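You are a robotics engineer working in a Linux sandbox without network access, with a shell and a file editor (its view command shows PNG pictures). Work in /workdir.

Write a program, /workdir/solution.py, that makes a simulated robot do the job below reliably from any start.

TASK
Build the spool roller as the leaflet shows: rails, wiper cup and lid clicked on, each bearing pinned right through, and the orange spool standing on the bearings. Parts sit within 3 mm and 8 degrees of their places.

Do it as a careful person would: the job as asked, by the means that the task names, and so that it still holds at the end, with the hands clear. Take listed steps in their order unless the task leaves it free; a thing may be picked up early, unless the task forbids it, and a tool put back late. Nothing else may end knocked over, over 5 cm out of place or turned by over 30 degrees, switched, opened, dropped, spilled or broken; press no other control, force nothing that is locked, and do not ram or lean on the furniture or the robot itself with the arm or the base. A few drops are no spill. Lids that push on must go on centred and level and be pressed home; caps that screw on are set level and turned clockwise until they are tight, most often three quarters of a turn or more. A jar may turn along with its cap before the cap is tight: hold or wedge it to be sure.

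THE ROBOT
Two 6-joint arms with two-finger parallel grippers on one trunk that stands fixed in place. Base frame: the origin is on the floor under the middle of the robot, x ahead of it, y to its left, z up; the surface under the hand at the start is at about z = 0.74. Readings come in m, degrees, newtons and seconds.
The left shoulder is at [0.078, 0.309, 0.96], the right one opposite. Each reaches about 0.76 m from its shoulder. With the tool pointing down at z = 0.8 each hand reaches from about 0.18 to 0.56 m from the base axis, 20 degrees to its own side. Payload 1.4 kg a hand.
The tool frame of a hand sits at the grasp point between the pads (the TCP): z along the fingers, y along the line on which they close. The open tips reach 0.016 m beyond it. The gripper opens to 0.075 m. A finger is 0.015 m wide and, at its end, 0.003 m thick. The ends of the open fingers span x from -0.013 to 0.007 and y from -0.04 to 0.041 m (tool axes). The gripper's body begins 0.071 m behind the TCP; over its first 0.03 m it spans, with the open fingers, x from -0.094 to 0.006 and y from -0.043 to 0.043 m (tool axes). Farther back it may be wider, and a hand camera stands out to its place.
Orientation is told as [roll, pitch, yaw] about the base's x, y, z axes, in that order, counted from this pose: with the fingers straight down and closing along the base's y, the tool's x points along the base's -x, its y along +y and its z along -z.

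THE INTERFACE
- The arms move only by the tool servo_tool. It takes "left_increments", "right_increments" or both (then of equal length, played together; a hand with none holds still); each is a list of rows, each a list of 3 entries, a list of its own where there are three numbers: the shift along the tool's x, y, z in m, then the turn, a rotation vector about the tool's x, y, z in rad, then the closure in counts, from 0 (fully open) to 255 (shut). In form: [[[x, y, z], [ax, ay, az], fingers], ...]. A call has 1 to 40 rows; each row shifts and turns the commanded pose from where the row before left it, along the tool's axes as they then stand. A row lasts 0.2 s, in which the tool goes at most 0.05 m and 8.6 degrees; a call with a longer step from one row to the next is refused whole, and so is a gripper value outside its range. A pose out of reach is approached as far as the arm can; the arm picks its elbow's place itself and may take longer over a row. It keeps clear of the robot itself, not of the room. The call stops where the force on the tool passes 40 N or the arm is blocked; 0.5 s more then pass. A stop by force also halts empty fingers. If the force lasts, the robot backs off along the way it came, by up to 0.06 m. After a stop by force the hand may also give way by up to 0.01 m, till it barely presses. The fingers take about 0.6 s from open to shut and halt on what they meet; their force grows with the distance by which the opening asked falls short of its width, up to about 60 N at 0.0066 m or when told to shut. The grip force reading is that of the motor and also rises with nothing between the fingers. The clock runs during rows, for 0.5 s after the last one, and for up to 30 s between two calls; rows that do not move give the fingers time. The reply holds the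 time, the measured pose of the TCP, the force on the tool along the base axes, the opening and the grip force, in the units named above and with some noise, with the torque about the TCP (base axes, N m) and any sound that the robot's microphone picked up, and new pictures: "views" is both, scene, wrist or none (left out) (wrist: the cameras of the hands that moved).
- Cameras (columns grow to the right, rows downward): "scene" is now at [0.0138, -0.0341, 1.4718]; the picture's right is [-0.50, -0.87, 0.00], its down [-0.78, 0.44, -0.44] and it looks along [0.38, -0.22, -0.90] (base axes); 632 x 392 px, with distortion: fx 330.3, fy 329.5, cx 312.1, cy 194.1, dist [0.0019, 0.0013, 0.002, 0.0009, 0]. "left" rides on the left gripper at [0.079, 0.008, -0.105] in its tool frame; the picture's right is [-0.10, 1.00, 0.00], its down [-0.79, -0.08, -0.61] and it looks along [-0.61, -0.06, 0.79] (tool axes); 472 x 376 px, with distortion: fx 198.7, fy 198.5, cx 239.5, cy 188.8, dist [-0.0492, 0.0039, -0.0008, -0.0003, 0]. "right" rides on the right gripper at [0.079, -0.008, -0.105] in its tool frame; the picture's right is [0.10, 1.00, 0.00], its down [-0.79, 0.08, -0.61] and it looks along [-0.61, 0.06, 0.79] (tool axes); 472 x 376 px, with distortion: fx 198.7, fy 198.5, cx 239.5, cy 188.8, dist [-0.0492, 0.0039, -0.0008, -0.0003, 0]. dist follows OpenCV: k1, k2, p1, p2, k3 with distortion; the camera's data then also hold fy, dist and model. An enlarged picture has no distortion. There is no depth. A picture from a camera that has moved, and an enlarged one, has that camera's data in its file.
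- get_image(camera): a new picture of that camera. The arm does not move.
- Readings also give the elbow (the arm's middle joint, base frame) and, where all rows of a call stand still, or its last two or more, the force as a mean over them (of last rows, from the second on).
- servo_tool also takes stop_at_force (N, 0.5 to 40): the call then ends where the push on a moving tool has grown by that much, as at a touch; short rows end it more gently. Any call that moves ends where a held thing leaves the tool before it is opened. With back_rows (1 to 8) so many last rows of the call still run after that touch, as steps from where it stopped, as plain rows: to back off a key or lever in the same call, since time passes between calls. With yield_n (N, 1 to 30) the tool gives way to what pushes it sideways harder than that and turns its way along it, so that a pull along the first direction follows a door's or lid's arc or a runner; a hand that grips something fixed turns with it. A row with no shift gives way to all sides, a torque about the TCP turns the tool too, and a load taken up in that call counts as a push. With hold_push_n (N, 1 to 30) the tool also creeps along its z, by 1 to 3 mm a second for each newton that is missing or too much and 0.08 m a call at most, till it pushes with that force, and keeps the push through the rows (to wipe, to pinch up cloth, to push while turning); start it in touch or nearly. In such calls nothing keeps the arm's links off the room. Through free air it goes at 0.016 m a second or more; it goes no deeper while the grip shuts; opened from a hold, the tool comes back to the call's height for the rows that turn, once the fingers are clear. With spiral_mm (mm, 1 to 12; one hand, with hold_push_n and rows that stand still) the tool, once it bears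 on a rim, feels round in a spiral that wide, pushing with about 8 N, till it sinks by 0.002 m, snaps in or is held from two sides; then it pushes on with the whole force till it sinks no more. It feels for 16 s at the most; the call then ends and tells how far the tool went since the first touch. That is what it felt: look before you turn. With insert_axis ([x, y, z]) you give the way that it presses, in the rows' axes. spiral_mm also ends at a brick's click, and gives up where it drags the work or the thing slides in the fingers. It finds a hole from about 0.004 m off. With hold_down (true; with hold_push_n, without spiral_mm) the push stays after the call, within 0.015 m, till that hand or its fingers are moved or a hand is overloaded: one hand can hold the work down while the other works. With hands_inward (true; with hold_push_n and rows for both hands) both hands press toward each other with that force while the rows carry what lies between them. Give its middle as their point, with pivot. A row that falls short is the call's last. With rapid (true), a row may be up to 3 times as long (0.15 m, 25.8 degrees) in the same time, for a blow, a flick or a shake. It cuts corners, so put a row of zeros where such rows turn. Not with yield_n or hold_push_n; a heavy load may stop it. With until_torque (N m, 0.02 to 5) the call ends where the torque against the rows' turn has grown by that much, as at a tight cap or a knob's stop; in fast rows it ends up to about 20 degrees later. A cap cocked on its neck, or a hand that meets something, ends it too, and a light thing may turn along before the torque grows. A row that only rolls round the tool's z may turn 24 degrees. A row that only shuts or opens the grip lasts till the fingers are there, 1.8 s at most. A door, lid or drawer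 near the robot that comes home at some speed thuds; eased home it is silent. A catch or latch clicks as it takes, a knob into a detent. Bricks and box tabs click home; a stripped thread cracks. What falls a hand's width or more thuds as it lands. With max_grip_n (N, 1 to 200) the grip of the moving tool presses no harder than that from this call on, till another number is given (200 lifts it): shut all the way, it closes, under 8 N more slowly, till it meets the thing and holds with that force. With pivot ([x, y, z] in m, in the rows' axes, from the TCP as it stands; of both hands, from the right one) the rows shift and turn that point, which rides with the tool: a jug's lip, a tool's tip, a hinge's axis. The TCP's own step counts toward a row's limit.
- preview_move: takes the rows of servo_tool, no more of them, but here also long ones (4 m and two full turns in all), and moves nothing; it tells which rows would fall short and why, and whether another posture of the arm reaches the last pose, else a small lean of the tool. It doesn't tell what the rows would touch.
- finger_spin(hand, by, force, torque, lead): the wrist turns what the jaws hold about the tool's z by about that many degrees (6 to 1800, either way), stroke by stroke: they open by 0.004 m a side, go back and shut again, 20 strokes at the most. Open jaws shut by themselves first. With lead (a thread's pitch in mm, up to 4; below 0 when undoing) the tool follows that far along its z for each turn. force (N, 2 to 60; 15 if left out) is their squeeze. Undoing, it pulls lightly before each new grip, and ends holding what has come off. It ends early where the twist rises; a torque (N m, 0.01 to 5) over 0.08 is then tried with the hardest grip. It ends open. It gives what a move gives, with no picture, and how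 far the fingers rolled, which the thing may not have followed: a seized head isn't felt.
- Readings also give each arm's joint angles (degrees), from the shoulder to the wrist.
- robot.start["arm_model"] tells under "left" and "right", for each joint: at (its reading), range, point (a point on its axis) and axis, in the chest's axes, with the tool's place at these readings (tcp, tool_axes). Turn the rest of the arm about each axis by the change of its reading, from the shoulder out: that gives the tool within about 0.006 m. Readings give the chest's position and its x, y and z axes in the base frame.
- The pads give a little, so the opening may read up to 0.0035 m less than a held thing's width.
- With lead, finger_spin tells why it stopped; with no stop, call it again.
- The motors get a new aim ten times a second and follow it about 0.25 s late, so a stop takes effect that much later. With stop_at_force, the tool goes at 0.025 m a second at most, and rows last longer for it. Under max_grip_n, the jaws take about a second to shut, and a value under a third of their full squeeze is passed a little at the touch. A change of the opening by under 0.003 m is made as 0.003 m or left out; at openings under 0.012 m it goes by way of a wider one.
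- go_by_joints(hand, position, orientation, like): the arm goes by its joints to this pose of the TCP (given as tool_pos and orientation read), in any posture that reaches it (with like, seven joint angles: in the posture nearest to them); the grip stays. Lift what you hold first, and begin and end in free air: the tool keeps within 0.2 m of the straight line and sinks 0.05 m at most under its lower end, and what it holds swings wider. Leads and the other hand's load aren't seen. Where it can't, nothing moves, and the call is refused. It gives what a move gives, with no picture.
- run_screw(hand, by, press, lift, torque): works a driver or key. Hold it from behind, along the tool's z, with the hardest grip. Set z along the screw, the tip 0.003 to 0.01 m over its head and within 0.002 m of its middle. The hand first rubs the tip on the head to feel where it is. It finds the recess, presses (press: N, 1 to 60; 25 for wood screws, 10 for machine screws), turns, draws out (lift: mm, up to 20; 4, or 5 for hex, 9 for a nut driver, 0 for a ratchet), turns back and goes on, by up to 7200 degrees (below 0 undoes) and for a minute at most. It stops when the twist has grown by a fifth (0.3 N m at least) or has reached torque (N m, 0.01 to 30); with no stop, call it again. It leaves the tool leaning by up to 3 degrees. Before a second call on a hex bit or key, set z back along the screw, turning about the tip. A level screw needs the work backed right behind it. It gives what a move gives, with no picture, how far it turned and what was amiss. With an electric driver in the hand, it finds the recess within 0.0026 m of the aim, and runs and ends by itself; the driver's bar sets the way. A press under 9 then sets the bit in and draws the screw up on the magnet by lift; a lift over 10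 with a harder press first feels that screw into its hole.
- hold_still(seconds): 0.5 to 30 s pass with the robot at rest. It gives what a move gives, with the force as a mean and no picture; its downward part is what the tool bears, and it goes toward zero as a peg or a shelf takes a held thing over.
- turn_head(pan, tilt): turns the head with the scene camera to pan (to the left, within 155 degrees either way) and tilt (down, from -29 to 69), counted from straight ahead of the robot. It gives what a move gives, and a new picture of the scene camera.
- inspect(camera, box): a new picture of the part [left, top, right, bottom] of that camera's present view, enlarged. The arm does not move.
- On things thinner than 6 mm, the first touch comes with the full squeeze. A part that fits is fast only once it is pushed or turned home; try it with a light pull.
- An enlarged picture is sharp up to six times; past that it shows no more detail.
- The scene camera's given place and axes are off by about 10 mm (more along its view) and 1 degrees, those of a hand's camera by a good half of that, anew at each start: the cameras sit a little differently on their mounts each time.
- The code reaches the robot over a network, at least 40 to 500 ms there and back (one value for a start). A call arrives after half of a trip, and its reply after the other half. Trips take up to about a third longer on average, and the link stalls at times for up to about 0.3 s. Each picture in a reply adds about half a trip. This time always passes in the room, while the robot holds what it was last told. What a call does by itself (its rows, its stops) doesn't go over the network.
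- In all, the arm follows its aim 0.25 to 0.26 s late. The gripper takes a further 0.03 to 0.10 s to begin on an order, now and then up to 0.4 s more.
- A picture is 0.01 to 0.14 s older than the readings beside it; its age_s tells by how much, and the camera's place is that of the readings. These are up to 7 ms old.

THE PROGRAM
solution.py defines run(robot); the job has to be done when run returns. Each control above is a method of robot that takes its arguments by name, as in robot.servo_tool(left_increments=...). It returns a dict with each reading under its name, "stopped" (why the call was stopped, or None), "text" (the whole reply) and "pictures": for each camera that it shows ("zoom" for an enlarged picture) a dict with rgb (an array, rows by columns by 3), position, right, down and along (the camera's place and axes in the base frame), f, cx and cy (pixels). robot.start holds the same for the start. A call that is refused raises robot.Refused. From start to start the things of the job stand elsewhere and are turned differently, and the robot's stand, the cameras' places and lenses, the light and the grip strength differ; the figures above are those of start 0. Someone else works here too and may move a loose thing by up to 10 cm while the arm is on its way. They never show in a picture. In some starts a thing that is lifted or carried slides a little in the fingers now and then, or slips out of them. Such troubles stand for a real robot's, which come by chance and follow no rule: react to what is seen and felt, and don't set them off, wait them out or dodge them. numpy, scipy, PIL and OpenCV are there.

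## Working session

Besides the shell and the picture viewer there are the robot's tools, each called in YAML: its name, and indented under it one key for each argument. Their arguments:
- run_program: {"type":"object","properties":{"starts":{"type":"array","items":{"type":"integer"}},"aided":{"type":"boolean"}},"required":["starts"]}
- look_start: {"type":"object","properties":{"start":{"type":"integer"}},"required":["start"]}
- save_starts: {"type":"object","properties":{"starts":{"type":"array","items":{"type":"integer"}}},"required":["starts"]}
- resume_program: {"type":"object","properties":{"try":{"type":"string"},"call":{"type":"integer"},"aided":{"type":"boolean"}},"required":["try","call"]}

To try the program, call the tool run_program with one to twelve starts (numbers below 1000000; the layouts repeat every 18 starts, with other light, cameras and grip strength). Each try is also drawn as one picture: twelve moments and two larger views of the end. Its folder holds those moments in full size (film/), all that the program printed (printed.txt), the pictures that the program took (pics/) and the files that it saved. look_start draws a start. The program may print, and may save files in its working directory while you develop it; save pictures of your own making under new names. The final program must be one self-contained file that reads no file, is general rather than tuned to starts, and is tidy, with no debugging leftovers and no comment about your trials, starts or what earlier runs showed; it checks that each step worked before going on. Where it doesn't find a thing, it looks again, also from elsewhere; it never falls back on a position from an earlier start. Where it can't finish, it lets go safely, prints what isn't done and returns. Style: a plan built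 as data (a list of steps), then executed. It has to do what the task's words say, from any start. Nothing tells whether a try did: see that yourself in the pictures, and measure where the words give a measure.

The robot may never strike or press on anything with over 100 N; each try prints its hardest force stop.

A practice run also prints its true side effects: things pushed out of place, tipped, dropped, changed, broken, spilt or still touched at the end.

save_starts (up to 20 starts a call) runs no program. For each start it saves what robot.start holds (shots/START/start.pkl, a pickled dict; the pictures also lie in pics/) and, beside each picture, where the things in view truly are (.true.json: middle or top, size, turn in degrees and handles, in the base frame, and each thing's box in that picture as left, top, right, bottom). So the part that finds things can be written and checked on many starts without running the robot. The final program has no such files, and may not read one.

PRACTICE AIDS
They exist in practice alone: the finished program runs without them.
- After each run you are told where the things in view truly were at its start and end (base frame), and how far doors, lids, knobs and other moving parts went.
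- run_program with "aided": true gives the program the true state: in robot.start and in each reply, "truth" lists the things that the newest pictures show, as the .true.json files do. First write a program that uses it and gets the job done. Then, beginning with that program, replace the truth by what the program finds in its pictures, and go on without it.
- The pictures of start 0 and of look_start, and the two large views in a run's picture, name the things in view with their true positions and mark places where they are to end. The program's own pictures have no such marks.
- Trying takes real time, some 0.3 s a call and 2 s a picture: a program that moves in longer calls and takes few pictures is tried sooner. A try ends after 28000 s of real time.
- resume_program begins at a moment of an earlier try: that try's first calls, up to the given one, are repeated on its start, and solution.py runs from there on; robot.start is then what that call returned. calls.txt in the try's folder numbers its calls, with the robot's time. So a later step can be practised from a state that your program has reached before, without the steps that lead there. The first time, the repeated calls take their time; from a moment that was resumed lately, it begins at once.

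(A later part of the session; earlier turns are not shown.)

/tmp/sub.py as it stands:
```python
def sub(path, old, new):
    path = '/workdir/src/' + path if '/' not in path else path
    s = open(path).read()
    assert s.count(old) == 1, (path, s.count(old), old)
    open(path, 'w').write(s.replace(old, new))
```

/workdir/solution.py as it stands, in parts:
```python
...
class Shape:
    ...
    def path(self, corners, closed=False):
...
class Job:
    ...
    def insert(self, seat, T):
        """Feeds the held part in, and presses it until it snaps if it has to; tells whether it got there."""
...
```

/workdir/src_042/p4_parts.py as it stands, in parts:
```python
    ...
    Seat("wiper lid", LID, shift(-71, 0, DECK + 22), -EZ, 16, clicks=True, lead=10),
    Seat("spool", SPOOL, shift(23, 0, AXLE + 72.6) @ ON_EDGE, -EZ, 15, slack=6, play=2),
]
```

```bash
cd /workdir && for r in 034 035 037 038 042; do for d in runs/${r}_*; do echo "$(basename $d) $(sed -n '/== spool/,$p' $d/log.txt | grep -E 'seated\? spool|insert spool|feed left' | awk '/feed left/{last=$0} /insert spool/{gsub(/[\[\]]/," ",last); split(last,a," "); printf "  <feed y %s>", a[5]} /seated/{gsub(/[\[\]]/," "); printf " %s", $6}')"; done; done
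```

```text
034_start258   <feed y 0.31> 0.84
034_start269   <feed y 0.25> 0.84
034_start270   <feed y -0.45> -0.51
034_start272   <feed y 0.53> 0.5
034_start274   <feed y -0.62> -0.76
034_start275   <feed y -0.7> -0.62
034_start279   <feed y 0.29> -0.51
034_start280   <feed y 1.05> -0.53
034_start283   <feed y 1.14> 1.57
034_start284   <feed y 0.19> -1.61
034_start285   <feed y 1.14> 0.64
034_start286   <feed y 1.05> 1.13
035_start288   <feed y 0.81> 1.19
035_start289   <feed y 0.14> 0.97
035_start290   <feed y 0.85> 0.01
035_start291   <feed y -0.09> 0.67
035_start292   <feed y 1.96> 2.15 1.31
035_start293   <feed y -0.27> -0.62
035_start295   <feed y -0.42> 0.01
035_start296   <feed y 1.64> 1.82
035_start298   <feed y 2.17> -0.79
035_start299   <feed y 0.25> 0.36
035_start301   <feed y 0.11> 1.16
035_start305   <feed y -0.21> -0.2
037_start308   <feed y 0.78> 0.2
037_start310   <feed y 2.36> 1.35
037_start311   <feed y -0.46> -0.19
037_start312   <feed y -0.45> -1.58
037_start315   <feed y 0.03> -0.98
037_start316   <feed y 0.61> 0.41
037_start317   <feed y -0.32> -0.04
037_start318   <feed y 0.03> 0.67
037_start320   <feed y 0.37> 0.17
037_start322   <feed y 1.81> 1.31
037_start329   <feed y -0.5> -0.08
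037_start335   <feed y -0.33> -0.16
038_start342   <feed y -0.63> -1.4
038_start343   <feed y -0.45> -0.67
038_start344   <feed y 1.22> 0.17
038_start345   <feed y 0.45> 0.97
038_start346   <feed y 0.83> 1.25
038_start347   <feed y 0.19> 0.12
038_start348   <feed y 0.69> 0.67
038_start349   <feed y 0.36> -0.04
038_start350   <feed y 0.2> 0.29
038_start351   <feed y 0.25> 1.18
038_start352   <feed y 0.71> 1.47
038_start353   <feed y 0.47> 0.79
042_start373   <feed y -0.4> -2.2 -2.38 -2.28 -2.55  <feed y -0.04> 0.45
042_start374   <feed y 0.33> 0.46
042_start375   <feed y -0.03> -0.09
042_start376   <feed y -0.81> -0.83
042_start377   <feed y -0.93> -0.76
042_start378   <feed y -1.6> -2.13 -2.64 -2.24 -2.96  <feed y -0.37> -0.9
042_start379   <feed y 1.88> -1.86
042_start380   <feed y 0.68> 0.75
042_start381   <feed y 0.15> -0.52
042_start382   <feed y 0.01> 0.05
042_start383   <feed y 1.45> 1.15
042_start384   <feed y -0.63> -1.56
```

```bash
cd /workdir && sed -n '/== spool/,$p' runs/042_start373/log.txt | grep -vE "colour|mat |learn" | cut -c1-150 | tail -75
```

```text
   settle [ 2.01  4.08 11.33]
  view 90 right spool t 899.9 call 597
   fit match 0.87 n 579 surprise 0.5 [-0.02  0.01 -0.03 -0.26 -0.14 -0.11]
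   fit match 0.87 n 578 surprise 0.7 [-0.57  0.01 -0.56 -0.27  0.99 -0.12]
   fit match 0.73 n 550 surprise 1.5 [ 0.15 -0.88  0.63 -0.02  0.02  0.04]
   feed left 10.3 [-2.84 -0.73 -0.  ] strain 2.5 stalls 0 rot [-0.4   0.52 -0.04]
   feed left 10.0 [-0.6   1.08  0.  ] strain 1.7 stalls 1 rot [ 0.13 -0.13 -0.06]
   feed left 11.2 [2.62 1.75 0.  ] strain 6.2 stalls 2 rot [ 0.37 -0.42 -0.08]
   feed left 8.1 [ 1.32 -0.07  0.  ] strain 5.9 stalls 0 rot [ 0.14 -0.12 -0.16]
   feed left 4.4 [ 0.3 -1.2 -0. ] strain 5.2 stalls 0 rot [-0.1   0.09 -0.18]
   feed left 1.5 [ 0.99 -0.49 -0.  ] strain 5.7 stalls 0 rot [-0.02 -0.09  0.07]
   feed left 1.0 [ 1.32 -0.4   0.  ] strain 7.1 stalls 1 rot [ 0.05 -0.2  -0.01]
  insert spool True left -1.5 clicks 0
  view 91 right spool t 912.3 call 607
   fit match 0.72 n 593 surprise 0.0 [-0.11 -0.11 -0.   -0.   -0.   -0.03]
   fit match 0.84 n 634 surprise 2.3 [ 0.43 -2.2   0.16  0.01  0.01  0.42]
  seated? spool match 0.84 [ 0.43 -2.2   0.16]
   way rise (20, 20) spare 3.8 25
  view 92 right spool t 919.2 call 609
   fit match 0.77 n 684 surprise 0.0 [-0.    0.3   0.    0.   -0.    0.18]
   fit match 0.83 n 346 surprise 2.8 [ 0.77 -2.38 -0.11 -0.13  0.   -0.13]
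  seated? spool match 0.83 [ 0.77 -2.38 -0.11]
   way rise (0, 0) spare 3.3 9
  view 93 right spool t 922.7 call 611
   fit match 0.74 n 569 surprise 0.0 [ 0.03 -0.12 -0.   -0.   -0.   -0.1 ]
   fit match 0.92 n 337 surprise 2.5 [ 0.23 -2.28  0.51 -0.15 -0.    0.25]
  seated? spool match 0.92 [ 0.23 -2.28  0.51]
   way rise (0, 0) spare 6.3 16
  view 94 right spool t 927.7 call 613
   fit match 0.75 n 846 surprise 0.0 [ 0.06 -0.16  0.    0.   -0.   -0.04]
   fit match 0.78 n 454 surprise 3.0 [ 0.32 -2.55  0.31 -0.35 -0.    0.05]
  seated? spool match 0.78 [ 0.32 -2.55  0.31]
   route [np.int32(0), np.int32(1), 3] 3
  plan left cost 2.6 [553.17  34.51 851.43] stop None
   way rise (0, 0) spare 10.0 38
   way rise (20, 20) spare 1.5 39
  view 95 left spool t 946.9 call 617
   fit match 0.81 n 473 surprise 0.1 [-0.29 -0.14 -0.08 -0.06 -0.    0.25]
  pick look spool match 0.81 [-0.29 -0.14 -0.08]
   settle [-0.65 -0.31  1.5 ]
   settle [-2.16  0.49 -4.02]
   settle [ 1.35 -0.66 -0.74]
   settle [1.08 0.22 2.49]
   settle [ 0.06  0.78 -0.11]
  gripped gap 43.7 tilt 30
  view 96 left spool t 954.6 call 625
   fit match 0.84 n 569 surprise 1.4 [ 0.44 -0.03 -0.85  0.2  -0.35  0.34]
   fit match 0.85 n 571 surprise 1.1 [ 0.88 -0.02 -0.66  0.2  -0.98  0.34]
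  lifted spool [-0.3   0.   -0.98]
   way rise (0, 0) spare 3.7 2
  view 97 left spool t 956.1 call 627
   fit match 0.84 n 570 surprise 0.9 [ 0.05 -0.01  0.02  0.19  0.15  0.32]
   fit match 0.85 n 568 surprise 0.9 [ 0.46 -0.01  0.29  0.19 -0.52  0.32]
   fit match 0.76 n 509 surprise 0.0 [-0.03  0.07  0.    0.   -0.    0.19]
   settle [-1.66 -0.14 -2.27]
   settle [ 1.03 -0.38  1.17]
  view 98 left spool t 959.8 call 631
   fit match 0.84 n 569 surprise 0.9 [ 0.   -0.   -0.11  0.18 -0.14  0.33]
   fit match 0.84 n 571 surprise 1.0 [ 0.58  0.    0.23  0.18 -1.03  0.32]
   fit match 0.75 n 584 surprise 0.2 [ 0.3   0.22  0.18 -0.02 -0.01 -0.06]
   feed left 20.6 [ 0.63 -0.29 -0.  ] strain 2.4 stalls 0 rot [ 0.06 -0.14 -0.26]
   feed left 16.7 [-0.06  0.14  0.  ] strain 2.6 stalls 0 rot [ 0.21  0.11 -0.23]
   feed left 14.5 [ 0.34 -0.14  0.  ] strain 2.4 stalls 0 rot [ 0.03  0.01 -0.18]
   feed left 9.3 [-0.96  0.94  0.  ] strain 4.3 stalls 0 rot [ 0.21  0.21 -0.11]
   feed left 6.9 [-0.38  0.47  0.  ] strain 4.1 stalls 0 rot [ 0.12  0.11 -0.12]
   feed left 5.4 [-0.03  0.15  0.  ] strain 3.4 stalls 0 rot [ 0.03  0.01 -0.13]
   feed left 3.0 [ 0.47 -0.16  0.  ] strain 3.0 stalls 0 rot [-0.14 -0.08  0.02]
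   feed left 0.5 [ 0.34 -0.04  0.  ] strain 3.0 stalls 0 rot [-0.14 -0.08  0.06]
  insert spool True left -0.5 clicks 0
  view 99 left spool t 970.6 call 642
   fit match 0.73 n 591 surprise 0.0 [ 0.03 -0.25 -0.    0.   -0.   -0.3 ]
   fit match 0.83 n 628 surprise 0.1 [ 0.18  0.45 -0.12 -0.26  0.   -0.01]
  seated? spool match 0.83 [ 0.18  0.45 -0.12]
   way rise (20, 20) spare 0.6 39
END 0 left; t 980.4 calls 643 cpu 73 strains [ 3.    5.7   9.73 11.91]
```

```bash
cd /workdir && grep -n -B22 -A28 "held thing left" runs/042_start383/log.txt | grep -vE "colour|mat |learn" | cut -c1-170; echo ......; grep -n -B14 -A45 "arm was blocked" runs/042_start382/log.txt | grep -vE "colour|mat |learn" | cut -c1-170
```

```text
518-   feed left 15.9 [-0.71  0.   -0.14] strain 4.0 stalls 0 rot [ 0.12 -0.18  0.06]
519-   feed left 15.5 [-0.81  0.   -0.24] strain 6.0 stalls 1 rot [0.31 0.11 0.21]
520-   feed left 15.1 [-0.91  0.    0.24] strain 8.1 stalls 2 rot [0.72 0.79 0.09]
521-   feed left 15.0 [-0.85  0.   -0.06] strain 8.4 stalls 3 rot [0.42 0.11 0.01]
522-   feed left 11.9 [-0.4   0.    0.21] strain 6.1 stalls 0 rot [ 0.02  0.02 -0.18]
523-   feed left 11.5 [-0.6   0.   -0.13] strain 8.0 stalls 1 rot [ 0.11  0.11 -0.1 ]
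524-   feed left 8.5 [-0.37  0.   -0.35] strain 5.9 stalls 0 rot [-0.2  -0.08  0.03]
525-  insert far left pin True left 7.7 clicks 0
526-  pinch with left [np.float64(0.3), np.float64(0.8)]
527-   way rise (0, 0) spare 1.4 16
528-  view 47 left far left pin t 444.4 call 266
531-   fit match 0.80 n 1010 surprise 0.0 [ 0.06  0.26  0.   -0.    0.    0.13]
532-   fit match 0.88 n 76 surprise 0.2 [-0.19 -1.53  0.15  0.32 -0.   -0.29]
534-  seated? far left pin match 0.88 [-0.17  6.13  0.18]
535-   settle [2.48 2.09 0.73]
536-   settle [ 1.51 -0.33  0.56]
537-   settle [ 0.8  -0.36  0.13]
538-   pinch gap 37.6 [ 0.47 -1.16 -1.77]
539-   pinch gap 34.0 [ 0.19 -2.8  -1.45]
540:   !! 452.8 stopped in row 2 (left hand): the held thing left the tool; the commanded pose is now the measured one ['stopped in row 2 (left hand): the held thing left
541-   pinch gap 31.9 [ 0.05 -2.91  0.21]
542-  pinched far left pin gap 32.4 clicks 0
543-  view 48 left far left pin t 458.0 call 276
546-   fit match 0.79 n 1180 surprise 0.0 [ 0.15  0.46  0.   -0.    0.    0.21]
547-   fit match 0.90 n 53 surprise 0.3 [-0.28  0.24 -0.15 -0.61  0.   -0.71]
549-  seated? far left pin match 0.90 [-0.21  0.23 -0.22]
550-== near left pin t 458.0 call 276
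551-   route [np.int32(0), np.int32(2), 11] 5
552-   route [np.int32(0), np.int32(2), 11] 5
553-   route [np.int32(0), np.int32(2), 11] 5
554-  plan left cost 1.1 [344.24 217.56 758.99] stop None
555-   way rise (0, 0) spare 9.9 29
556-  view 49 left near left pin t 468.1 call 280
559-   fit match 0.92 n 105 surprise 0.1 [ 0.07  0.58 -0.   -0.02 -0.   -0.85]
561-  pick look pin match 0.92 [ 0.07  0.58 -0.  ]
562-   settle [ 0.38 -0.84  0.81]
563-   settle [-0.67  0.56 -0.13]
564-   settle [ 0.13 -0.16  0.95]
565-  gripped gap 14.7 tilt 10
566-  view 50 left near left pin t 474.6 call 286
567-   fit match 0.86 n 51 surprise 0.4 [ 0.38 -0.04  0.07  0.   -0.33  0.81]
......
181-   fit match 0.91 n 266 surprise 0.2 [ 0.2   0.17  0.26  0.03 -0.04  0.01]
182-   feed left 13.0 [-0.43  0.79 -0.  ] strain 3.7 stalls 0 rot [ 0.11 -0.11 -0.07]
183-   feed left 9.9 [-1.25 -0.24 -0.  ] strain 1.9 stalls 0 rot [-0.1   0.06 -0.15]
184-   feed left 9.7 [-0.9   0.46 -0.  ] strain 2.8 stalls 1 rot [ 0.06 -0.04 -0.03]
185-   feed left 10.6 [1.76 2.14 0.  ] strain 5.1 stalls 0 rot [ 0.35 -0.54  0.08]
186-   feed left 8.1 [-1.07 -0.37 -0.  ] strain 2.5 stalls 0 rot [-0.17  0.07  0.03]
187-   feed left 6.4 [-0.36  0.12 -0.  ] strain 3.2 stalls 0 rot [-0.18  0.07 -0.04]
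188-   feed left 6.0 [0.03 0.14 0.  ] strain 5.3 stalls 1 rot [-0.18 -0.03 -0.06]
189-   feed left 1.0 [-0.18 -0.02 -0.  ] strain 2.8 stalls 0 rot [ 0.2  -0.43  0.06]
190-   press 5 [-1.18  0.55 -1.24] [-0.9, -1.7, 6.9]
191-   press 8 [-2.12  0.43 -2.56] [-3.3, -3.7, 7.1]
192-   press 11 [-2.93  0.3  -3.58] [5.4, 4.9, 9.9]
193-   press 14 [-4.   -0.49 -5.56] [-5.6, -4.8, 12.4]
194:   !! 115.1 stopped in row 2 (right hand): the arm was blocked; the commanded pose is now the measured one ['stopped in row 2 (right hand): the arm was blocked; the c
195-  insert left rail True left 0.4 clicks 0
196-  view 14 right left rail t 119.2 call 64
199-   fit match 0.87 n 234 surprise 0.0 [ 0.09  0.   -0.    0.   -0.   -0.03]
200-   fit match 0.88 n 439 surprise 0.5 [ 0.34  0.2   1.   -0.21  0.08 -0.02]
202-  seated? left rail match 0.88 [0.31 0.14 1.  ]
203-  press again left rail True
204-   way rise (40, 120) spare 0.1 63
205-   way rise (0, 0) spare 1.5 31
206-  view 15 left left rail t 144.1 call 70
209-   fit match 0.84 n 330 surprise 0.0 [-0.03  0.01 -0.   -0.   -0.   -0.  ]
210-   settle [-1.    1.42 -1.64]
211-   settle [ 2.44 -2.18  1.04]
212-   settle [-0.26 -0.85  1.6 ]
213-   settle [ 0.15 -0.87  1.94]
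214-   settle [-0.8   2.   -1.65]
215-   settle [ 1.66  0.76 -0.16]
216-   settle [1.92 0.23 0.66]
217-   settle [ 1.17  0.54 -0.69]
218-   press 5 [-3.12  0.   -3.82] [0.5, -0.4, 3.6]
219-   press 8 [-3.57  0.13 -4.43] [0.1, 0.1, 7.3]
220-   press 11 [-4.45  0.1  -5.33] [2.3, -1.9, 9.5]
221-   press 14 [-5.05  0.07 -5.68] [1.2, -0.4, 11.8]
222-   !! 159.2 None ['heard: snap']
223-   press 17 [-6.3   0.47 -7.62] [-2.7, 1.4, 14.7]
224-   held up [ 1.22 -7.21 10.98]
225-== right rail t 163.3 call 90
226-   route [np.int32(0), np.int32(33), 41] 29
227-  plan right cost 5.0 [ 492.02 -127.69  757.74] stop None
228-   way rise (0, 0) spare 3.5 30
229-   way rise (70, 70) spare 0.4 50
230-  view 16 right right rail t 183.7 call 95
233-   fit match 0.84 n 435 surprise 0.1 [ 0.19 -0.06 -0.04 -0.1  -0.07 -0.18]
235-  pick look rail match 0.84 [ 0.19 -0.06 -0.04]
236-   settle [-1.94 -1.45 -0.15]
237-   settle [ 0.04 -0.3  -0.17]
238-   settle [-0.64 -0.57  0.15]
239-   settle [-1.08  1.52  1.04]
```

```bash
cd /workdir && python3 - <<'EOF'
import sys; sys.path.insert(0,'/tmp')
from sub import sub
sub('src/p4_parts.py', 'slack=6, play=2),', 'slack=6, play=1.8),')
EOF
python3 build.py final && python3 dev/lint.py | grep -v "unused local"; grep -nE "[^.]log\(|DBG|#D|open\(|pickle|truth|keep_|show_fit|checkpoint" solution.py; rm -rf src_043 && cp -r src src_043; md5sum solution.py; tail -25 solution.py
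```

```text
unused globals []
unknown attrs {'append': 503}
unused attrs []
long lines []
75549fbf1808787c9454ad343855bbaa  solution.py
                    return True
            except self.setbacks as trouble:
                print(f"{seat.name}: {trouble}")
                if self.carry:
                    self.carry.mishaps += 1
        return False

    def finish(self):
        """Leaves nothing in the fingers, and the hands clear of the bench."""
        for way_out in (self.set_down, self.set_down, self.lower_and_let_go):
            with suppress(*self.setbacks):
                if self.carry:
                    way_out()
        for arm in self.arms:
            with suppress(*self.setbacks):
                self.park(arm)


def run(robot):
    job = Job(robot)
    steps = list(PLAN)
    while steps and job.do(steps[0]):
        steps.pop(0)
    job.finish()
    print("Not done: " + ", ".join(seat.name for seat in steps) if steps else "The spool roller is built.")
```

run_program:
  starts: [385,386,387,388,389,390,391,392,393,394,395,396]

```text
start 385: the program ran to its end; ended at 922 s after 623 calls; force stops 0; side effects: none; picture: runs/043_start385/film.png
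truly, at the start (base frame, m): ball bearing middle [0.435, 0.19, 0.758], turned 0.0 degrees; white axle pin middle [0.453, 0.261, 0.759], turned 0.0 degrees; ball bearing middle [0.499, 0.19, 0.758], turned 0.0 degrees; white axle pin middle [0.501, 0.261, 0.759], turned 180.0 degrees; ball bearing middle [0.563, 0.19, 0.758], turned 0.0 degrees; white axle pin middle [0.549, 0.261, 0.759], turned 180.0 degrees; ball bearing middle [0.627, 0.19, 0.758], turned 0.0 degrees; white axle pin middle [0.597, 0.261, 0.759], turned 0.0 degrees; yellow felt plug middle [0.39, 0.031, 0.753], turned -112.0 degrees; orange filament spool middle [0.545, -0.2, 0.816], turned -85.0 degrees; blue rail middle [0.427, -0.056, 0.758], turned -100.0 degrees; blue rail middle [0.588, -0.06, 0.758], turned -88.0 degrees; green wiper cup middle [0.456, 0.132, 0.754], turned 102.0 degrees; green wiper lid middle [0.391, 0.147, 0.752], turned -22.0 degrees; blue whistle middle [0.457, 0.513, 0.748], turned -10.0 degrees; roller base middle [0.532, 0.04, 0.75], turned -90.0 degrees
truly, at the end (base frame, m): ball bearing middle [0.598, 0.06, 0.778], turned 0.0 degrees; white axle pin middle [0.597, 0.065, 0.779], turned -180.0 degrees; ball bearing middle [0.512, 0.06, 0.778], turned 0.0 degrees; white axle pin middle [0.513, 0.065, 0.779], turned -180.0 degrees; ball bearing middle [0.598, 0.019, 0.778], turned 0.0 degrees; white axle pin middle [0.597, 0.014, 0.779], turned 179.0 degrees; ball bearing middle [0.513, 0.02, 0.778], turned 178.0 degrees; white axle pin middle [0.513, 0.015, 0.779], turned 179.0 degrees; yellow felt plug middle [0.461, 0.039, 0.777], turned -107.0 degrees; orange filament spool middle [0.555, 0.04, 0.852], turned 0.0 degrees; blue rail middle [0.555,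 0.06, 0.77], turned -90.0 degrees; blue rail middle [0.555, 0.019, 0.77], turned -91.0 degrees; green wiper cup middle [0.461, 0.039, 0.766], turned 91.0 degrees; green wiper lid middle [0.461, 0.039, 0.786], turned -30.0 degrees; blue whistle middle [0.457, 0.513, 0.748], turned -10.0 degrees; yellow boat middle [0.566, 0.52, 0.75], turned 8.0 degrees
wiper lid: the lid is not where it was
The spool roller is built.

start 386: the program ran to its end; ended at 1038 s after 608 calls; force stops 0; side effects: none; picture: runs/043_start386/film.png
truly, at the start (base frame, m): ball bearing middle [0.335, 0.14, 0.758], turned 0.0 degrees; white axle pin middle [0.353, 0.21, 0.759], turned 0.0 degrees; ball bearing middle [0.399, 0.14, 0.758], turned 0.0 degrees; white axle pin middle [0.401, 0.21, 0.759], turned 180.0 degrees; ball bearing middle [0.463, 0.14, 0.758], turned 0.0 degrees; white axle pin middle [0.449, 0.21, 0.759], turned 180.0 degrees; ball bearing middle [0.527, 0.14, 0.758], turned 0.0 degrees; white axle pin middle [0.497, 0.21, 0.759], turned 0.0 degrees; yellow felt plug middle [0.368, 0.337, 0.753], turned -152.0 degrees; orange filament spool middle [0.445, -0.25, 0.816], turned -85.0 degrees; blue rail middle [0.392, -0.076, 0.758], turned -86.0 degrees; blue rail middle [0.369, -0.164, 0.758], turned -121.0 degrees; green wiper cup middle [0.27, 0.038, 0.754], turned 143.0 degrees; green wiper lid middle [0.264, -0.122, 0.752], turned 132.0 degrees; roller base middle [0.432, -0.01, 0.75], turned -90.0 degrees; leaflet middle [0.685, 0.086, 0.873], turned -95.0 degrees
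truly, at the end (base frame, m): ball bearing middle [0.497, 0.01, 0.778], turned 0.0 degrees; white axle pin middle [0.497, 0.015, 0.779], turned -180.0 degrees; ball bearing middle [0.412, 0.01, 0.778], turned 178.0 degrees; white axle pin middle [0.413, 0.015, 0.779], turned -180.0 degrees; ball bearing middle [0.497, -0.03, 0.778], turned 0.0 degrees; white axle pin middle [0.497, -0.035, 0.779], turned 0.0 degrees; ball bearing middle [0.413, -0.03, 0.778], turned 180.0 degrees; white axle pin middle [0.413, -0.036, 0.779], turned 0.0 degrees; yellow felt plug middle [0.361, -0.011, 0.777], turned 154.0 degrees; orange filament spool middle [0.455, -0.012, 0.852], turned 0.0 degrees; blue rail middle [0.455, 0.01, 0.77], turned -90.0 degrees; blue rail middle [0.455, -0.031, 0.77], turned -90.0 degrees; green wiper cup middle [0.361, -0.01, 0.766], turned 91.0 degrees; green wiper lid middle [0.361, -0.01, 0.786], turned 107.0 degrees; blue whistle middle [0.357, 0.463, 0.748], turned -10.0 degrees; yellow boat middle [0.467, 0.47, 0.75], turned 8.0 degrees
The spool roller is built.

start 387: the program ran to its end; ended at 911 s after 595 calls; force stops 0; side effects: none; picture: runs/043_start387/film.png
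truly, at the start (base frame, m): ball bearing middle [0.335, 0.19, 0.758], turned 0.0 degrees; white axle pin middle [0.353, 0.26, 0.759], turned 0.0 degrees; ball bearing middle [0.399, 0.19, 0.758], turned 0.0 degrees; white axle pin middle [0.401, 0.26, 0.759], turned 180.0 degrees; ball bearing middle [0.463, 0.19, 0.758], turned 0.0 degrees; white axle pin middle [0.449, 0.26, 0.759], turned 180.0 degrees; ball bearing middle [0.527, 0.19, 0.758], turned 0.0 degrees; white axle pin middle [0.497, 0.26, 0.759], turned 0.0 degrees; yellow felt plug middle [0.451, 0.116, 0.753], turned 53.0 degrees; orange filament spool middle [0.445, -0.2, 0.816], turned -85.0 degrees; blue rail middle [0.424, -0.062, 0.758], turned -87.0 degrees; blue rail middle [0.424, -0.12, 0.758], turned -104.0 degrees; green wiper cup middle [0.269, 0.132, 0.754], turned 158.0 degrees; green wiper lid middle [0.256, -0.128, 0.752], turned 15.0 degrees; roller base middle [0.432, 0.04, 0.75], turned -90.0 degrees; blue whistle middle [0.357, 0.513, 0.748], turned -10.0 degrees
truly, at the end (base frame, m): ball bearing middle [0.497, 0.061, 0.778], turned 0.0 degrees; white axle pin middle [0.497, 0.066, 0.779], turned 0.0 degrees; ball bearing middle [0.413, 0.061, 0.778], turned -178.0 degrees; white axle pin middle [0.413, 0.066, 0.779], turned 0.0 degrees; ball bearing middle [0.497, 0.02, 0.778], turned 0.0 degrees; white axle pin middle [0.497, 0.015, 0.779], turned 0.0 degrees; ball bearing middle [0.412, 0.021, 0.778], turned 180.0 degrees; white axle pin middle [0.412, 0.015, 0.779], turned 180.0 degrees; yellow felt plug middle [0.361, 0.041, 0.777], turned 39.0 degrees; orange filament spool middle [0.455, 0.042, 0.852], turned 0.0 degrees; blue rail middle [0.455, 0.061, 0.77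], turned -90.0 degrees; blue rail middle [0.455, 0.02, 0.77], turned -90.0 degrees; green wiper cup middle [0.361, 0.04, 0.766], turned 180.0 degrees; green wiper lid middle [0.361, 0.04, 0.786], turned -1.0 degrees; blue whistle middle [0.357, 0.513, 0.748], turned -10.0 degrees; yellow boat middle [0.467, 0.52, 0.75], turned 8.0 degrees
The spool roller is built.

start 388: the program ran to its end; ended at 1024 s after 627 calls; force stops 0; side effects: none; picture: runs/043_start388/film.png
truly, at the start (base frame, m): ball bearing middle [0.435, 0.09, 0.758], turned 0.0 degrees; white axle pin middle [0.453, 0.16, 0.759], turned 0.0 degrees; ball bearing middle [0.499, 0.09, 0.758], turned 0.0 degrees; white axle pin middle [0.501, 0.16, 0.759], turned 180.0 degrees; ball bearing middle [0.563, 0.09, 0.758], turned 0.0 degrees; white axle pin middle [0.549, 0.16, 0.759], turned 180.0 degrees; ball bearing middle [0.627, 0.09, 0.758], turned 0.0 degrees; white axle pin middle [0.597, 0.16, 0.759], turned 0.0 degrees; yellow felt plug middle [0.396, -0.22, 0.753], turned 106.0 degrees; orange filament spool middle [0.545, -0.3, 0.816], turned -85.0 degrees; blue rail middle [0.46, -0.149, 0.75], turned 72.0 degrees; blue rail middle [0.533, -0.236, 0.758], turned -95.0 degrees; green wiper cup middle [0.436, 0.035, 0.754], turned -105.0 degrees; green wiper lid middle [0.333, -0.091, 0.752], turned 36.0 degrees; white toy box right lid wing middle [0.438, 0.607, 0.741], turned to 0.0 degrees (shut 90.0, open 0.0); blue whistle middle [0.457, 0.413, 0.748], turned -10.0 degrees
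truly, at the end (base frame, m): ball bearing middle [0.597, -0.04, 0.778], turned -1.0 degrees; white axle pin middle [0.597, -0.035, 0.779], turned 179.0 degrees; ball bearing middle [0.512, -0.039, 0.778], turned -1.0 degrees; white axle pin middle [0.512, -0.034, 0.779], turned 179.0 degrees; ball bearing middle [0.597, -0.081, 0.778], turned -11.0 degrees; white axle pin middle [0.596, -0.086, 0.779], turned 179.0 degrees; ball bearing middle [0.512, -0.081, 0.778], turned -1.0 degrees; white axle pin middle [0.512, -0.085, 0.779], turned 179.0 degrees; orange filament spool middle [0.555, -0.06, 0.852], turned -1.0 degrees; blue rail middle [0.555, -0.081, 0.77], turned 89.0 degrees; blue rail middle [0.555, -0.04, 0.77], turned -91.0 degrees; green wiper cup middle [0.461, -0.06, 0.766], turned -91.0 degrees; green wiper lid middle [0.461, -0.06, 0.786], turned 30.0 degrees; blue whistle middle [0.457, 0.413, 0.748], turned -10.0 degrees; white toy box right lid wing middle [0.438, 0.607, 0.741], turned to 0.0 degrees (shut 90.0, open 0.0); white toy box lid flap middle [0.54, 0.52, 0.741], turned to 0.0 degrees (shut 90.0, open 0.0)
truly, parts that move: white toy box right lid wing turns from 90 (shut) to 0 (open) degrees: 0 at the start, 0 to 0 on the way, 0 at the end; white toy box lid flap turns from 90 (shut) to 0 (open) degrees: 0 at the start, 0 to 0 on the way, 0 at the end
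The spool roller is built.

start 389: the program ran to its end; ended at 1220 s after 638 calls; force stops 0; side effects: none; picture: runs/043_start389/film.png
truly, at the start (base frame, m): ball bearing middle [0.285, 0.09, 0.758], turned 0.0 degrees; white axle pin middle [0.303, 0.16, 0.759], turned 0.0 degrees; ball bearing middle [0.349, 0.09, 0.758], turned 0.0 degrees; white axle pin middle [0.351, 0.16, 0.759], turned 180.0 degrees; ball bearing middle [0.413, 0.09, 0.758], turned 0.0 degrees; white axle pin middle [0.399, 0.16, 0.759], turned 180.0 degrees; ball bearing middle [0.477, 0.09, 0.758], turned 0.0 degrees; white axle pin middle [0.447, 0.16, 0.759], turned 0.0 degrees; yellow felt plug middle [0.459, 0.058, 0.753], turned 3.0 degrees; orange filament spool middle [0.395, -0.3, 0.816], turned -85.0 degrees; blue rail middle [0.414, -0.149, 0.758], turned -73.0 degrees; blue rail middle [0.269, -0.155, 0.758], turned -77.0 degrees; green wiper cup middle [0.261, 0.015, 0.754], turned -27.0 degrees; green wiper lid middle [0.195, -0.026, 0.752], turned -36.0 degrees; roller base middle [0.382, -0.06, 0.75], turned -90.0 degrees; leaflet middle [0.659, -0.093, 0.873], turned -86.0 degrees
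truly, at the end (base frame, m): ball bearing middle [0.362, -0.04, 0.778], turned -177.0 degrees; white axle pin middle [0.446, -0.034, 0.779], turned -179.0 degrees; ball bearing middle [0.447, -0.079, 0.778], turned 3.0 degrees; white axle pin middle [0.362, -0.034, 0.779], turned 1.0 degrees; ball bearing middle [0.447, -0.039, 0.778], turned 1.0 degrees; white axle pin middle [0.447, -0.084, 0.779], turned -180.0 degrees; ball bearing middle [0.362, -0.081, 0.778], turned -177.0 degrees; white axle pin middle [0.363, -0.085, 0.779], turned 0.0 degrees; yellow felt plug middle [0.311, -0.06, 0.777], turned -22.0 degrees; orange filament spool middle [0.405, -0.059, 0.852], turned 2.0 degrees; blue rail middle [0.404, -0.039, 0.77], turned -90.0 degrees; blue rail middle [0.405, -0.08, 0.77], turned 90.0 degrees; green wiper cup middle [0.311, -0.06, 0.766], turned -89.0 degrees; green wiper lid middle [0.311, -0.06, 0.786], turned -22.0 degrees; blue whistle middle [0.307, 0.413, 0.748], turned -10.0 degrees; yellow boat middle [0.417, 0.42, 0.75], turned 8.0 degrees
The spool roller is built.

start 390: the program ran to its end; ended at 1133 s after 648 calls; force stops 0; side effects: none; picture: runs/043_start390/film.png
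truly, at the start (base frame, m): ball bearing middle [0.385, 0.14, 0.758], turned 0.0 degrees; white axle pin middle [0.403, 0.211, 0.759], turned 0.0 degrees; ball bearing middle [0.449, 0.14, 0.758], turned 0.0 degrees; white axle pin middle [0.451, 0.211, 0.759], turned 180.0 degrees; ball bearing middle [0.513, 0.14, 0.758], turned 0.0 degrees; white axle pin middle [0.499, 0.211, 0.759], turned 180.0 degrees; ball bearing middle [0.577, 0.14, 0.758], turned 0.0 degrees; white axle pin middle [0.547, 0.211, 0.759], turned 0.0 degrees; yellow felt plug middle [0.371, 0.259, 0.753], turned 57.0 degrees; orange filament spool middle [0.495, -0.25, 0.816], turned -85.0 degrees; blue rail middle [0.441, -0.091, 0.758], turned -88.0 degrees; blue rail middle [0.39, -0.144, 0.758], turned -88.0 degrees; green wiper cup middle [0.293, 0.038, 0.754], turned -118.0 degrees; green wiper lid middle [0.318, -0.073, 0.752], turned 99.0 degrees; roller base middle [0.482, -0.01, 0.75], turned -90.0 degrees; blue whistle middle [0.407, 0.463, 0.748], turned -10.0 degrees
truly, at the end (base frame, m): ball bearing middle [0.547, 0.01, 0.778], turned 0.0 degrees; white axle pin middle [0.547, 0.015, 0.779], turned 180.0 degrees; ball bearing middle [0.463, 0.011, 0.778], turned 0.0 degrees; white axle pin middle [0.463, 0.015, 0.779], turned 180.0 degrees; ball bearing middle [0.547, -0.031, 0.778], turned 0.0 degrees; white axle pin middle [0.547, -0.036, 0.779], turned 180.0 degrees; ball bearing middle [0.462, -0.031, 0.778], turned 178.0 degrees; white axle pin middle [0.463, -0.036, 0.779], turned 180.0 degrees; yellow felt plug middle [0.411, -0.011, 0.777], turned 21.0 degrees; orange filament spool middle [0.505, -0.01, 0.852], turned 0.0 degrees; blue rail middle [0.505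, -0.031, 0.77], turned -90.0 degrees; blue rail middle [0.505, 0.01, 0.77], turned -90.0 degrees; green wiper cup middle [0.411, -0.011, 0.766], turned -90.0 degrees; green wiper lid middle [0.411, -0.011, 0.786], turned 100.0 degrees; blue whistle middle [0.407, 0.463, 0.748], turned -10.0 degrees; white toy box right lid wing middle [0.387, 0.657, 0.741], turned to 0.0 degrees (shut 90.0, open 0.0)
truly, parts that move: white toy box right lid wing turns from 90 (shut) to 0 (open) degrees: 0 at the start, 0 to 0 on the way, 0 at the end
The spool roller is built.

start 391: the program ran to its end; ended at 1079 s after 607 calls; force stops 0; side effects: none; picture: runs/043_start391/film.png
truly, at the start (base frame, m): ball bearing middle [0.435, 0.19, 0.758], turned 0.0 degrees; white axle pin middle [0.453, 0.26, 0.759], turned 0.0 degrees; ball bearing middle [0.499, 0.19, 0.758], turned 0.0 degrees; white axle pin middle [0.501, 0.26, 0.759], turned 180.0 degrees; ball bearing middle [0.563, 0.19, 0.758], turned 0.0 degrees; white axle pin middle [0.549, 0.26, 0.759], turned 180.0 degrees; ball bearing middle [0.627, 0.19, 0.758], turned 0.0 degrees; white axle pin middle [0.597, 0.26, 0.759], turned 0.0 degrees; yellow felt plug middle [0.461, 0.396, 0.753], turned 1.0 degrees; orange filament spool middle [0.545, -0.2, 0.816], turned -85.0 degrees; blue rail middle [0.501, -0.031, 0.758], turned -91.0 degrees; blue rail middle [0.527, -0.113, 0.758], turned -100.0 degrees; green wiper cup middle [0.405, 0.141, 0.754], turned -118.0 degrees; green wiper lid middle [0.422, -0.106, 0.752], turned -61.0 degrees; blue whistle middle [0.457, 0.513, 0.748], turned -10.0 degrees; white toy box right lid wing middle [0.438, 0.707, 0.741], turned to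 0.0 degrees (shut 90.0, open 0.0)
truly, at the end (base frame, m): ball bearing middle [0.597, 0.059, 0.778], turned -1.0 degrees; white axle pin middle [0.597, 0.064, 0.779], turned 179.0 degrees; ball bearing middle [0.513, 0.06, 0.778], turned 180.0 degrees; white axle pin middle [0.513, 0.065, 0.779], turned 179.0 degrees; ball bearing middle [0.597, 0.018, 0.778], turned -1.0 degrees; white axle pin middle [0.597, 0.014, 0.779], turned 180.0 degrees; ball bearing middle [0.512, 0.019, 0.778], turned 168.0 degrees; white axle pin middle [0.513, 0.014, 0.779], turned 180.0 degrees; yellow felt plug middle [0.461, 0.039, 0.777], turned -41.0 degrees; orange filament spool middle [0.555, 0.04, 0.852], turned -1.0 degrees; blue rail middle [0.555, 0.06, 0.77], turned -91.0 degrees; blue rail middle [0.555, 0.019, 0.77], turned -90.0 degrees; green wiper cup middle [0.461, 0.039, 0.766], turned -90.0 degrees; green wiper lid middle [0.461, 0.039, 0.786], turned -46.0 degrees; blue whistle middle [0.457, 0.513, 0.748], turned -10.0 degrees; yellow boat middle [0.567, 0.52, 0.75], turned 8.0 degrees
truly, parts that move: white toy box right lid wing turns from 90 (shut) to 0 (open) degrees: 0 at the start, 0 to 0 on the way, 0 at the end
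The spool roller is built.

start 392: the program ran to its end; ended at 917 s after 593 calls; force stops 0; side effects: none; picture: runs/043_start392/film.png
truly, at the start (base frame, m): ball bearing middle [0.335, 0.19, 0.758], turned 0.0 degrees; white axle pin middle [0.353, 0.26, 0.759], turned 0.0 degrees; ball bearing middle [0.399, 0.19, 0.758], turned 0.0 degrees; white axle pin middle [0.401, 0.26, 0.759], turned 180.0 degrees; ball bearing middle [0.463, 0.19, 0.758], turned 0.0 degrees; white axle pin middle [0.449, 0.26, 0.759], turned 180.0 degrees; ball bearing middle [0.527, 0.19, 0.758], turned 0.0 degrees; white axle pin middle [0.497, 0.26, 0.759], turned 0.0 degrees; yellow felt plug middle [0.333, 0.131, 0.753], turned 61.0 degrees; orange filament spool middle [0.445, -0.2, 0.816], turned -85.0 degrees; blue rail middle [0.45, -0.033, 0.758], turned -84.0 degrees; blue rail middle [0.444, -0.102, 0.758], turned -99.0 degrees; green wiper cup middle [0.279, 0.158, 0.754], turned 68.0 degrees; green wiper lid middle [0.325, -0.082, 0.752], turned -90.0 degrees; roller base middle [0.432, 0.04, 0.75], turned -90.0 degrees; blue whistle middle [0.357, 0.513, 0.748], turned -10.0 degrees
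truly, at the end (base frame, m): ball bearing middle [0.412, 0.061, 0.778], turned 0.0 degrees; white axle pin middle [0.497, 0.065, 0.779], turned -180.0 degrees; ball bearing middle [0.497, 0.06, 0.778], turned 0.0 degrees; white axle pin middle [0.413, 0.066, 0.779], turned 180.0 degrees; ball bearing middle [0.498, 0.02, 0.778], turned 1.0 degrees; white axle pin middle [0.498, 0.015, 0.779], turned 1.0 degrees; ball bearing middle [0.413, 0.019, 0.778], turned -180.0 degrees; white axle pin middle [0.413, 0.014, 0.779], turned 0.0 degrees; yellow felt plug middle [0.361, 0.04, 0.777], turned 52.0 degrees; orange filament spool middle [0.455, 0.04, 0.852], turned 0.0 degrees; blue rail middle [0.455, 0.061, 0.77], turned -90.0 degrees; blue rail middle [0.455, 0.019, 0.77], turned -89.0 degrees; green wiper cup middle [0.361, 0.039, 0.766], turned 91.0 degrees; green wiper lid middle [0.361, 0.039, 0.786], turned -84.0 degrees; blue whistle middle [0.357, 0.513, 0.748], turned -10.0 degrees; yellow boat middle [0.467, 0.52, 0.75], turned 8.0 degrees
The spool roller is built.

start 393: the program ran to its end; ended at 961 s after 615 calls; force stops 0; side effects: none; picture: runs/043_start393/film.png
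truly, at the start (base frame, m): ball bearing middle [0.385, 0.14, 0.758], turned 0.0 degrees; white axle pin middle [0.403, 0.21, 0.759], turned 0.0 degrees; ball bearing middle [0.449, 0.14, 0.758], turned 0.0 degrees; white axle pin middle [0.451, 0.21, 0.759], turned 180.0 degrees; ball bearing middle [0.513, 0.14, 0.758], turned 0.0 degrees; white axle pin middle [0.499, 0.21, 0.759], turned 180.0 degrees; ball bearing middle [0.577, 0.14, 0.758], turned 0.0 degrees; white axle pin middle [0.547, 0.21, 0.759], turned 0.0 degrees; yellow felt plug middle [0.35, -0.038, 0.753], turned -177.0 degrees; orange filament spool middle [0.495, -0.25, 0.816], turned -85.0 degrees; blue rail middle [0.401, -0.094, 0.758], turned -104.0 degrees; blue rail middle [0.489, -0.171, 0.758], turned -86.0 degrees; green wiper cup middle [0.396, 0.078, 0.754], turned 50.0 degrees; green wiper lid middle [0.334, 0.064, 0.752], turned 39.0 degrees; blue whistle middle [0.407, 0.463, 0.748], turned -10.0 degrees; white toy box right lid wing middle [0.388, 0.657, 0.741], turned to 0.0 degrees (shut 90.0, open 0.0)
truly, at the end (base frame, m): ball bearing middle [0.547, 0.01, 0.778], turned 0.0 degrees; white axle pin middle [0.547, 0.016, 0.779], turned -180.0 degrees; ball bearing middle [0.462, 0.01, 0.778], turned 0.0 degrees; white axle pin middle [0.463, 0.015, 0.779], turned -180.0 degrees; ball bearing middle [0.548, -0.031, 0.778], turned 0.0 degrees; white axle pin middle [0.547, -0.035, 0.779], turned 180.0 degrees; ball bearing middle [0.462, -0.03, 0.778], turned 0.0 degrees; white axle pin middle [0.463, -0.035, 0.779], turned 180.0 degrees; orange filament spool middle [0.505, -0.009, 0.852], turned 1.0 degrees; blue rail middle [0.505, 0.01, 0.77], turned -90.0 degrees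; blue rail middle [0.505, -0.031, 0.77], turned -90.0 degrees; green wiper cup middle [0.411, -0.01, 0.766], turned 1.0 degrees; green wiper lid middle [0.411, -0.01, 0.786], turned 26.0 degrees; blue whistle middle [0.407, 0.463, 0.748], turned -10.0 degrees; white toy box right lid wing middle [0.388, 0.657, 0.741], turned to 0.0 degrees (shut 90.0, open 0.0); yellow boat middle [0.517, 0.47, 0.75], turned 8.0 degrees
truly, parts that move: white toy box right lid wing turns from 90 (shut) to 0 (open) degrees: 0 at the start, 0 to 0 on the way, 0 at the end
The spool roller is built.

start 394: the program ran to its end; ended at 1037 s after 659 calls; force stops 0; side effects: none; picture: runs/043_start394/film.png
truly, at the start (base frame, m): ball bearing middle [0.335, 0.19, 0.758], turned 0.0 degrees; white axle pin middle [0.353, 0.26, 0.759], turned 0.0 degrees; ball bearing middle [0.399, 0.19, 0.758], turned 0.0 degrees; white axle pin middle [0.401, 0.26, 0.759], turned 180.0 degrees; ball bearing middle [0.463, 0.19, 0.758], turned 0.0 degrees; white axle pin middle [0.449, 0.26, 0.759], turned 180.0 degrees; ball bearing middle [0.527, 0.19, 0.758], turned 0.0 degrees; white axle pin middle [0.497, 0.26, 0.759], turned 0.0 degrees; yellow felt plug middle [0.306, 0.094, 0.753], turned 27.0 degrees; orange filament spool middle [0.445, -0.2, 0.816], turned -85.0 degrees; blue rail middle [0.382, -0.043, 0.758], turned -93.0 degrees; blue rail middle [0.435, -0.105, 0.758], turned -97.0 degrees; green wiper cup middle [0.277, 0.042, 0.754], turned -122.0 degrees; green wiper lid middle [0.304, -0.089, 0.752], turned 88.0 degrees; roller base middle [0.432, 0.04, 0.75], turned -90.0 degrees; blue whistle middle [0.357, 0.513, 0.748], turned -10.0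 degrees
truly, at the end (base frame, m): ball bearing middle [0.412, 0.06, 0.778], turned 1.0 degrees; white axle pin middle [0.497, 0.066, 0.779], turned -180.0 degrees; ball bearing middle [0.498, 0.06, 0.778], turned 0.0 degrees; white axle pin middle [0.413, 0.065, 0.779], turned -180.0 degrees; ball bearing middle [0.498, 0.02, 0.778], turned 0.0 degrees; white axle pin middle [0.413, 0.015, 0.779], turned 0.0 degrees; ball bearing middle [0.413, 0.019, 0.778], turned 170.0 degrees; white axle pin middle [0.497, 0.015, 0.779], turned -180.0 degrees; yellow felt plug middle [0.361, 0.04, 0.777], turned 28.0 degrees; orange filament spool middle [0.455, 0.038, 0.852], turned 0.0 degrees; blue rail middle [0.455, 0.061, 0.77], turned -90.0 degrees; blue rail middle [0.455, 0.02, 0.77], turned -90.0 degrees; green wiper cup middle [0.361, 0.04, 0.766], turned -90.0 degrees; green wiper lid middle [0.361, 0.04, 0.786], turned 103.0 degrees; blue whistle middle [0.357, 0.513, 0.748], turned -10.0 degrees; yellow boat middle [0.467, 0.52, 0.75], turned 8.0 degrees
wiper cup: the cup is not where it was
The spool roller is built.

start 395: the program ran to its end; ended at 1094 s after 617 calls; force stops 0; side effects: none; picture: runs/043_start395/film.png
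truly, at the start (base frame, m): ball bearing middle [0.385, 0.14, 0.758], turned 0.0 degrees; white axle pin middle [0.403, 0.21, 0.759], turned 0.0 degrees; ball bearing middle [0.449, 0.14, 0.758], turned 0.0 degrees; white axle pin middle [0.451, 0.21, 0.759], turned 180.0 degrees; ball bearing middle [0.513, 0.14, 0.758], turned 0.0 degrees; white axle pin middle [0.499, 0.21, 0.759], turned 180.0 degrees; ball bearing middle [0.577, 0.14, 0.758], turned 0.0 degrees; white axle pin middle [0.547, 0.21, 0.759], turned 0.0 degrees; yellow felt plug middle [0.614, -0.025, 0.753], turned -84.0 degrees; orange filament spool middle [0.495, -0.25, 0.816], turned -85.0 degrees; blue rail middle [0.462, -0.09, 0.758], turned -89.0 degrees; blue rail middle [0.533, -0.167, 0.758], turned -69.0 degrees; green wiper cup middle [0.415, 0.085, 0.754], turned 33.0 degrees; green wiper lid middle [0.316, 0.058, 0.752], turned 136.0 degrees; roller base middle [0.482, -0.01, 0.75], turned -90.0 degrees; blue whistle middle [0.407, 0.463, 0.748], turned -10.0 degrees
truly, at the end (base frame, m): ball bearing middle [0.547, 0.01, 0.778], turned 0.0 degrees; white axle pin middle [0.547, 0.016, 0.779], turned -180.0 degrees; ball bearing middle [0.462, 0.01, 0.778], turned -178.0 degrees; white axle pin middle [0.462, 0.015, 0.779], turned -180.0 degrees; ball bearing middle [0.547, -0.03, 0.778], turned 8.0 degrees; white axle pin middle [0.547, -0.035, 0.779], turned 180.0 degrees; ball bearing middle [0.462, -0.029, 0.778], turned -179.0 degrees; white axle pin middle [0.463, -0.035, 0.779], turned 180.0 degrees; orange filament spool middle [0.505, -0.01, 0.852], turned 1.0 degrees; blue rail middle [0.505, 0.011, 0.77], turned -90.0 degrees; blue rail middle [0.505, -0.03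, 0.77], turned -90.0 degrees; green wiper cup middle [0.411, -0.01, 0.766], turned 0.0 degrees; green wiper lid middle [0.411, -0.01, 0.786], turned 131.0 degrees; blue whistle middle [0.407, 0.463, 0.748], turned -10.0 degrees; yellow boat middle [0.517, 0.47, 0.75], turned 8.0 degrees; white toy box right lid wing middle [0.388, 0.657, 0.741], turned to 0.0 degrees (shut 90.0, open 0.0)
truly, parts that move: white toy box right lid wing turns from 90 (shut) to 0 (open) degrees: 0 at the start, 0 to 0 on the way, 0 at the end
wiper cup: the cup is not where it was
The spool roller is built.

start 396: the program ran to its end; ended at 861 s after 589 calls; force stops 0; side effects: none; picture: runs/043_start396/film.png
truly, at the start (base frame, m): ball bearing middle [0.385, 0.04, 0.758], turned 0.0 degrees; white axle pin middle [0.403, 0.11, 0.759], turned 0.0 degrees; ball bearing middle [0.449, 0.04, 0.758], turned 0.0 degrees; white axle pin middle [0.451, 0.11, 0.759], turned 180.0 degrees; ball bearing middle [0.513, 0.04, 0.758], turned 0.0 degrees; white axle pin middle [0.499, 0.11, 0.759], turned 180.0 degrees; ball bearing middle [0.577, 0.04, 0.758], turned 0.0 degrees; white axle pin middle [0.547, 0.11, 0.759], turned 0.0 degrees; yellow felt plug middle [0.287, 0.056, 0.753], turned 147.0 degrees; orange filament spool middle [0.495, -0.35, 0.816], turned -85.0 degrees; blue rail middle [0.417, -0.205, 0.758], turned -95.0 degrees; blue rail middle [0.486, -0.28, 0.758], turned -68.0 degrees; green wiper cup middle [0.329, -0.106, 0.754], turned -105.0 degrees; green wiper lid middle [0.303, -0.193, 0.752], turned -178.0 degrees; blue whistle middle [0.407, 0.363, 0.748], turned -10.0 degrees; roller base middle [0.482, -0.11, 0.75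], turned -90.0 degrees
truly, at the end (base frame, m): ball bearing middle [0.548, -0.09, 0.778], turned 1.0 degrees; white axle pin middle [0.547, -0.086, 0.779], turned 180.0 degrees; ball bearing middle [0.463, -0.091, 0.778], turned -180.0 degrees; white axle pin middle [0.463, -0.085, 0.779], turned -180.0 degrees; ball bearing middle [0.548, -0.132, 0.778], turned 1.0 degrees; white axle pin middle [0.547, -0.136, 0.779], turned -180.0 degrees; ball bearing middle [0.462, -0.132, 0.778], turned -178.0 degrees; white axle pin middle [0.463, -0.136, 0.779], turned -180.0 degrees; yellow felt plug middle [0.411, -0.111, 0.777], turned 122.0 degrees; orange filament spool middle [0.505, -0.11, 0.852], turned 1.0 degrees; blue rail middle [0.505, -0.09, 0.77], turned -90.0 degrees; blue rail middle [0.505, -0.131, 0.77], turned -90.0 degrees; green wiper cup middle [0.411, -0.111, 0.766], turned 180.0 degrees; green wiper lid middle [0.411, -0.111, 0.786], turned -172.0 degrees; white toy box right lid wing middle [0.388, 0.557, 0.741], turned to 0.0 degrees (shut 90.0, open 0.0); blue whistle middle [0.407, 0.363, 0.748], turned -10.0 degrees
truly, parts that move: white toy box right lid wing turns from 90 (shut) to 0 (open) degrees: 0 at the start, 0 to 0 on the way, 0 at the end
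The spool roller is built.
```

```bash
cd /workdir; ls runs/043_start391 runs/043_start391/film; ls runs/043_start391/pics | tail -8; ls runs/043_start391/pics | wc -l
```

```text
runs/043_start391:
calls.txt
film
film.png
pics
printed.txt
solution.py

runs/043_start391/film:
00_0s.png
01_49s.png
02_93s.png
03_122s.png
04_178s.png
05_257s.png
06_358s.png
07_495s.png
08_677s.png
09_793s.png
10_937s.png
11_1079s.png
644_zoom.json
644_zoom.png
646_zoom.json
646_zoom.png
650_zoom.json
650_zoom.png
658_zoom.json
658_zoom.png
198
```

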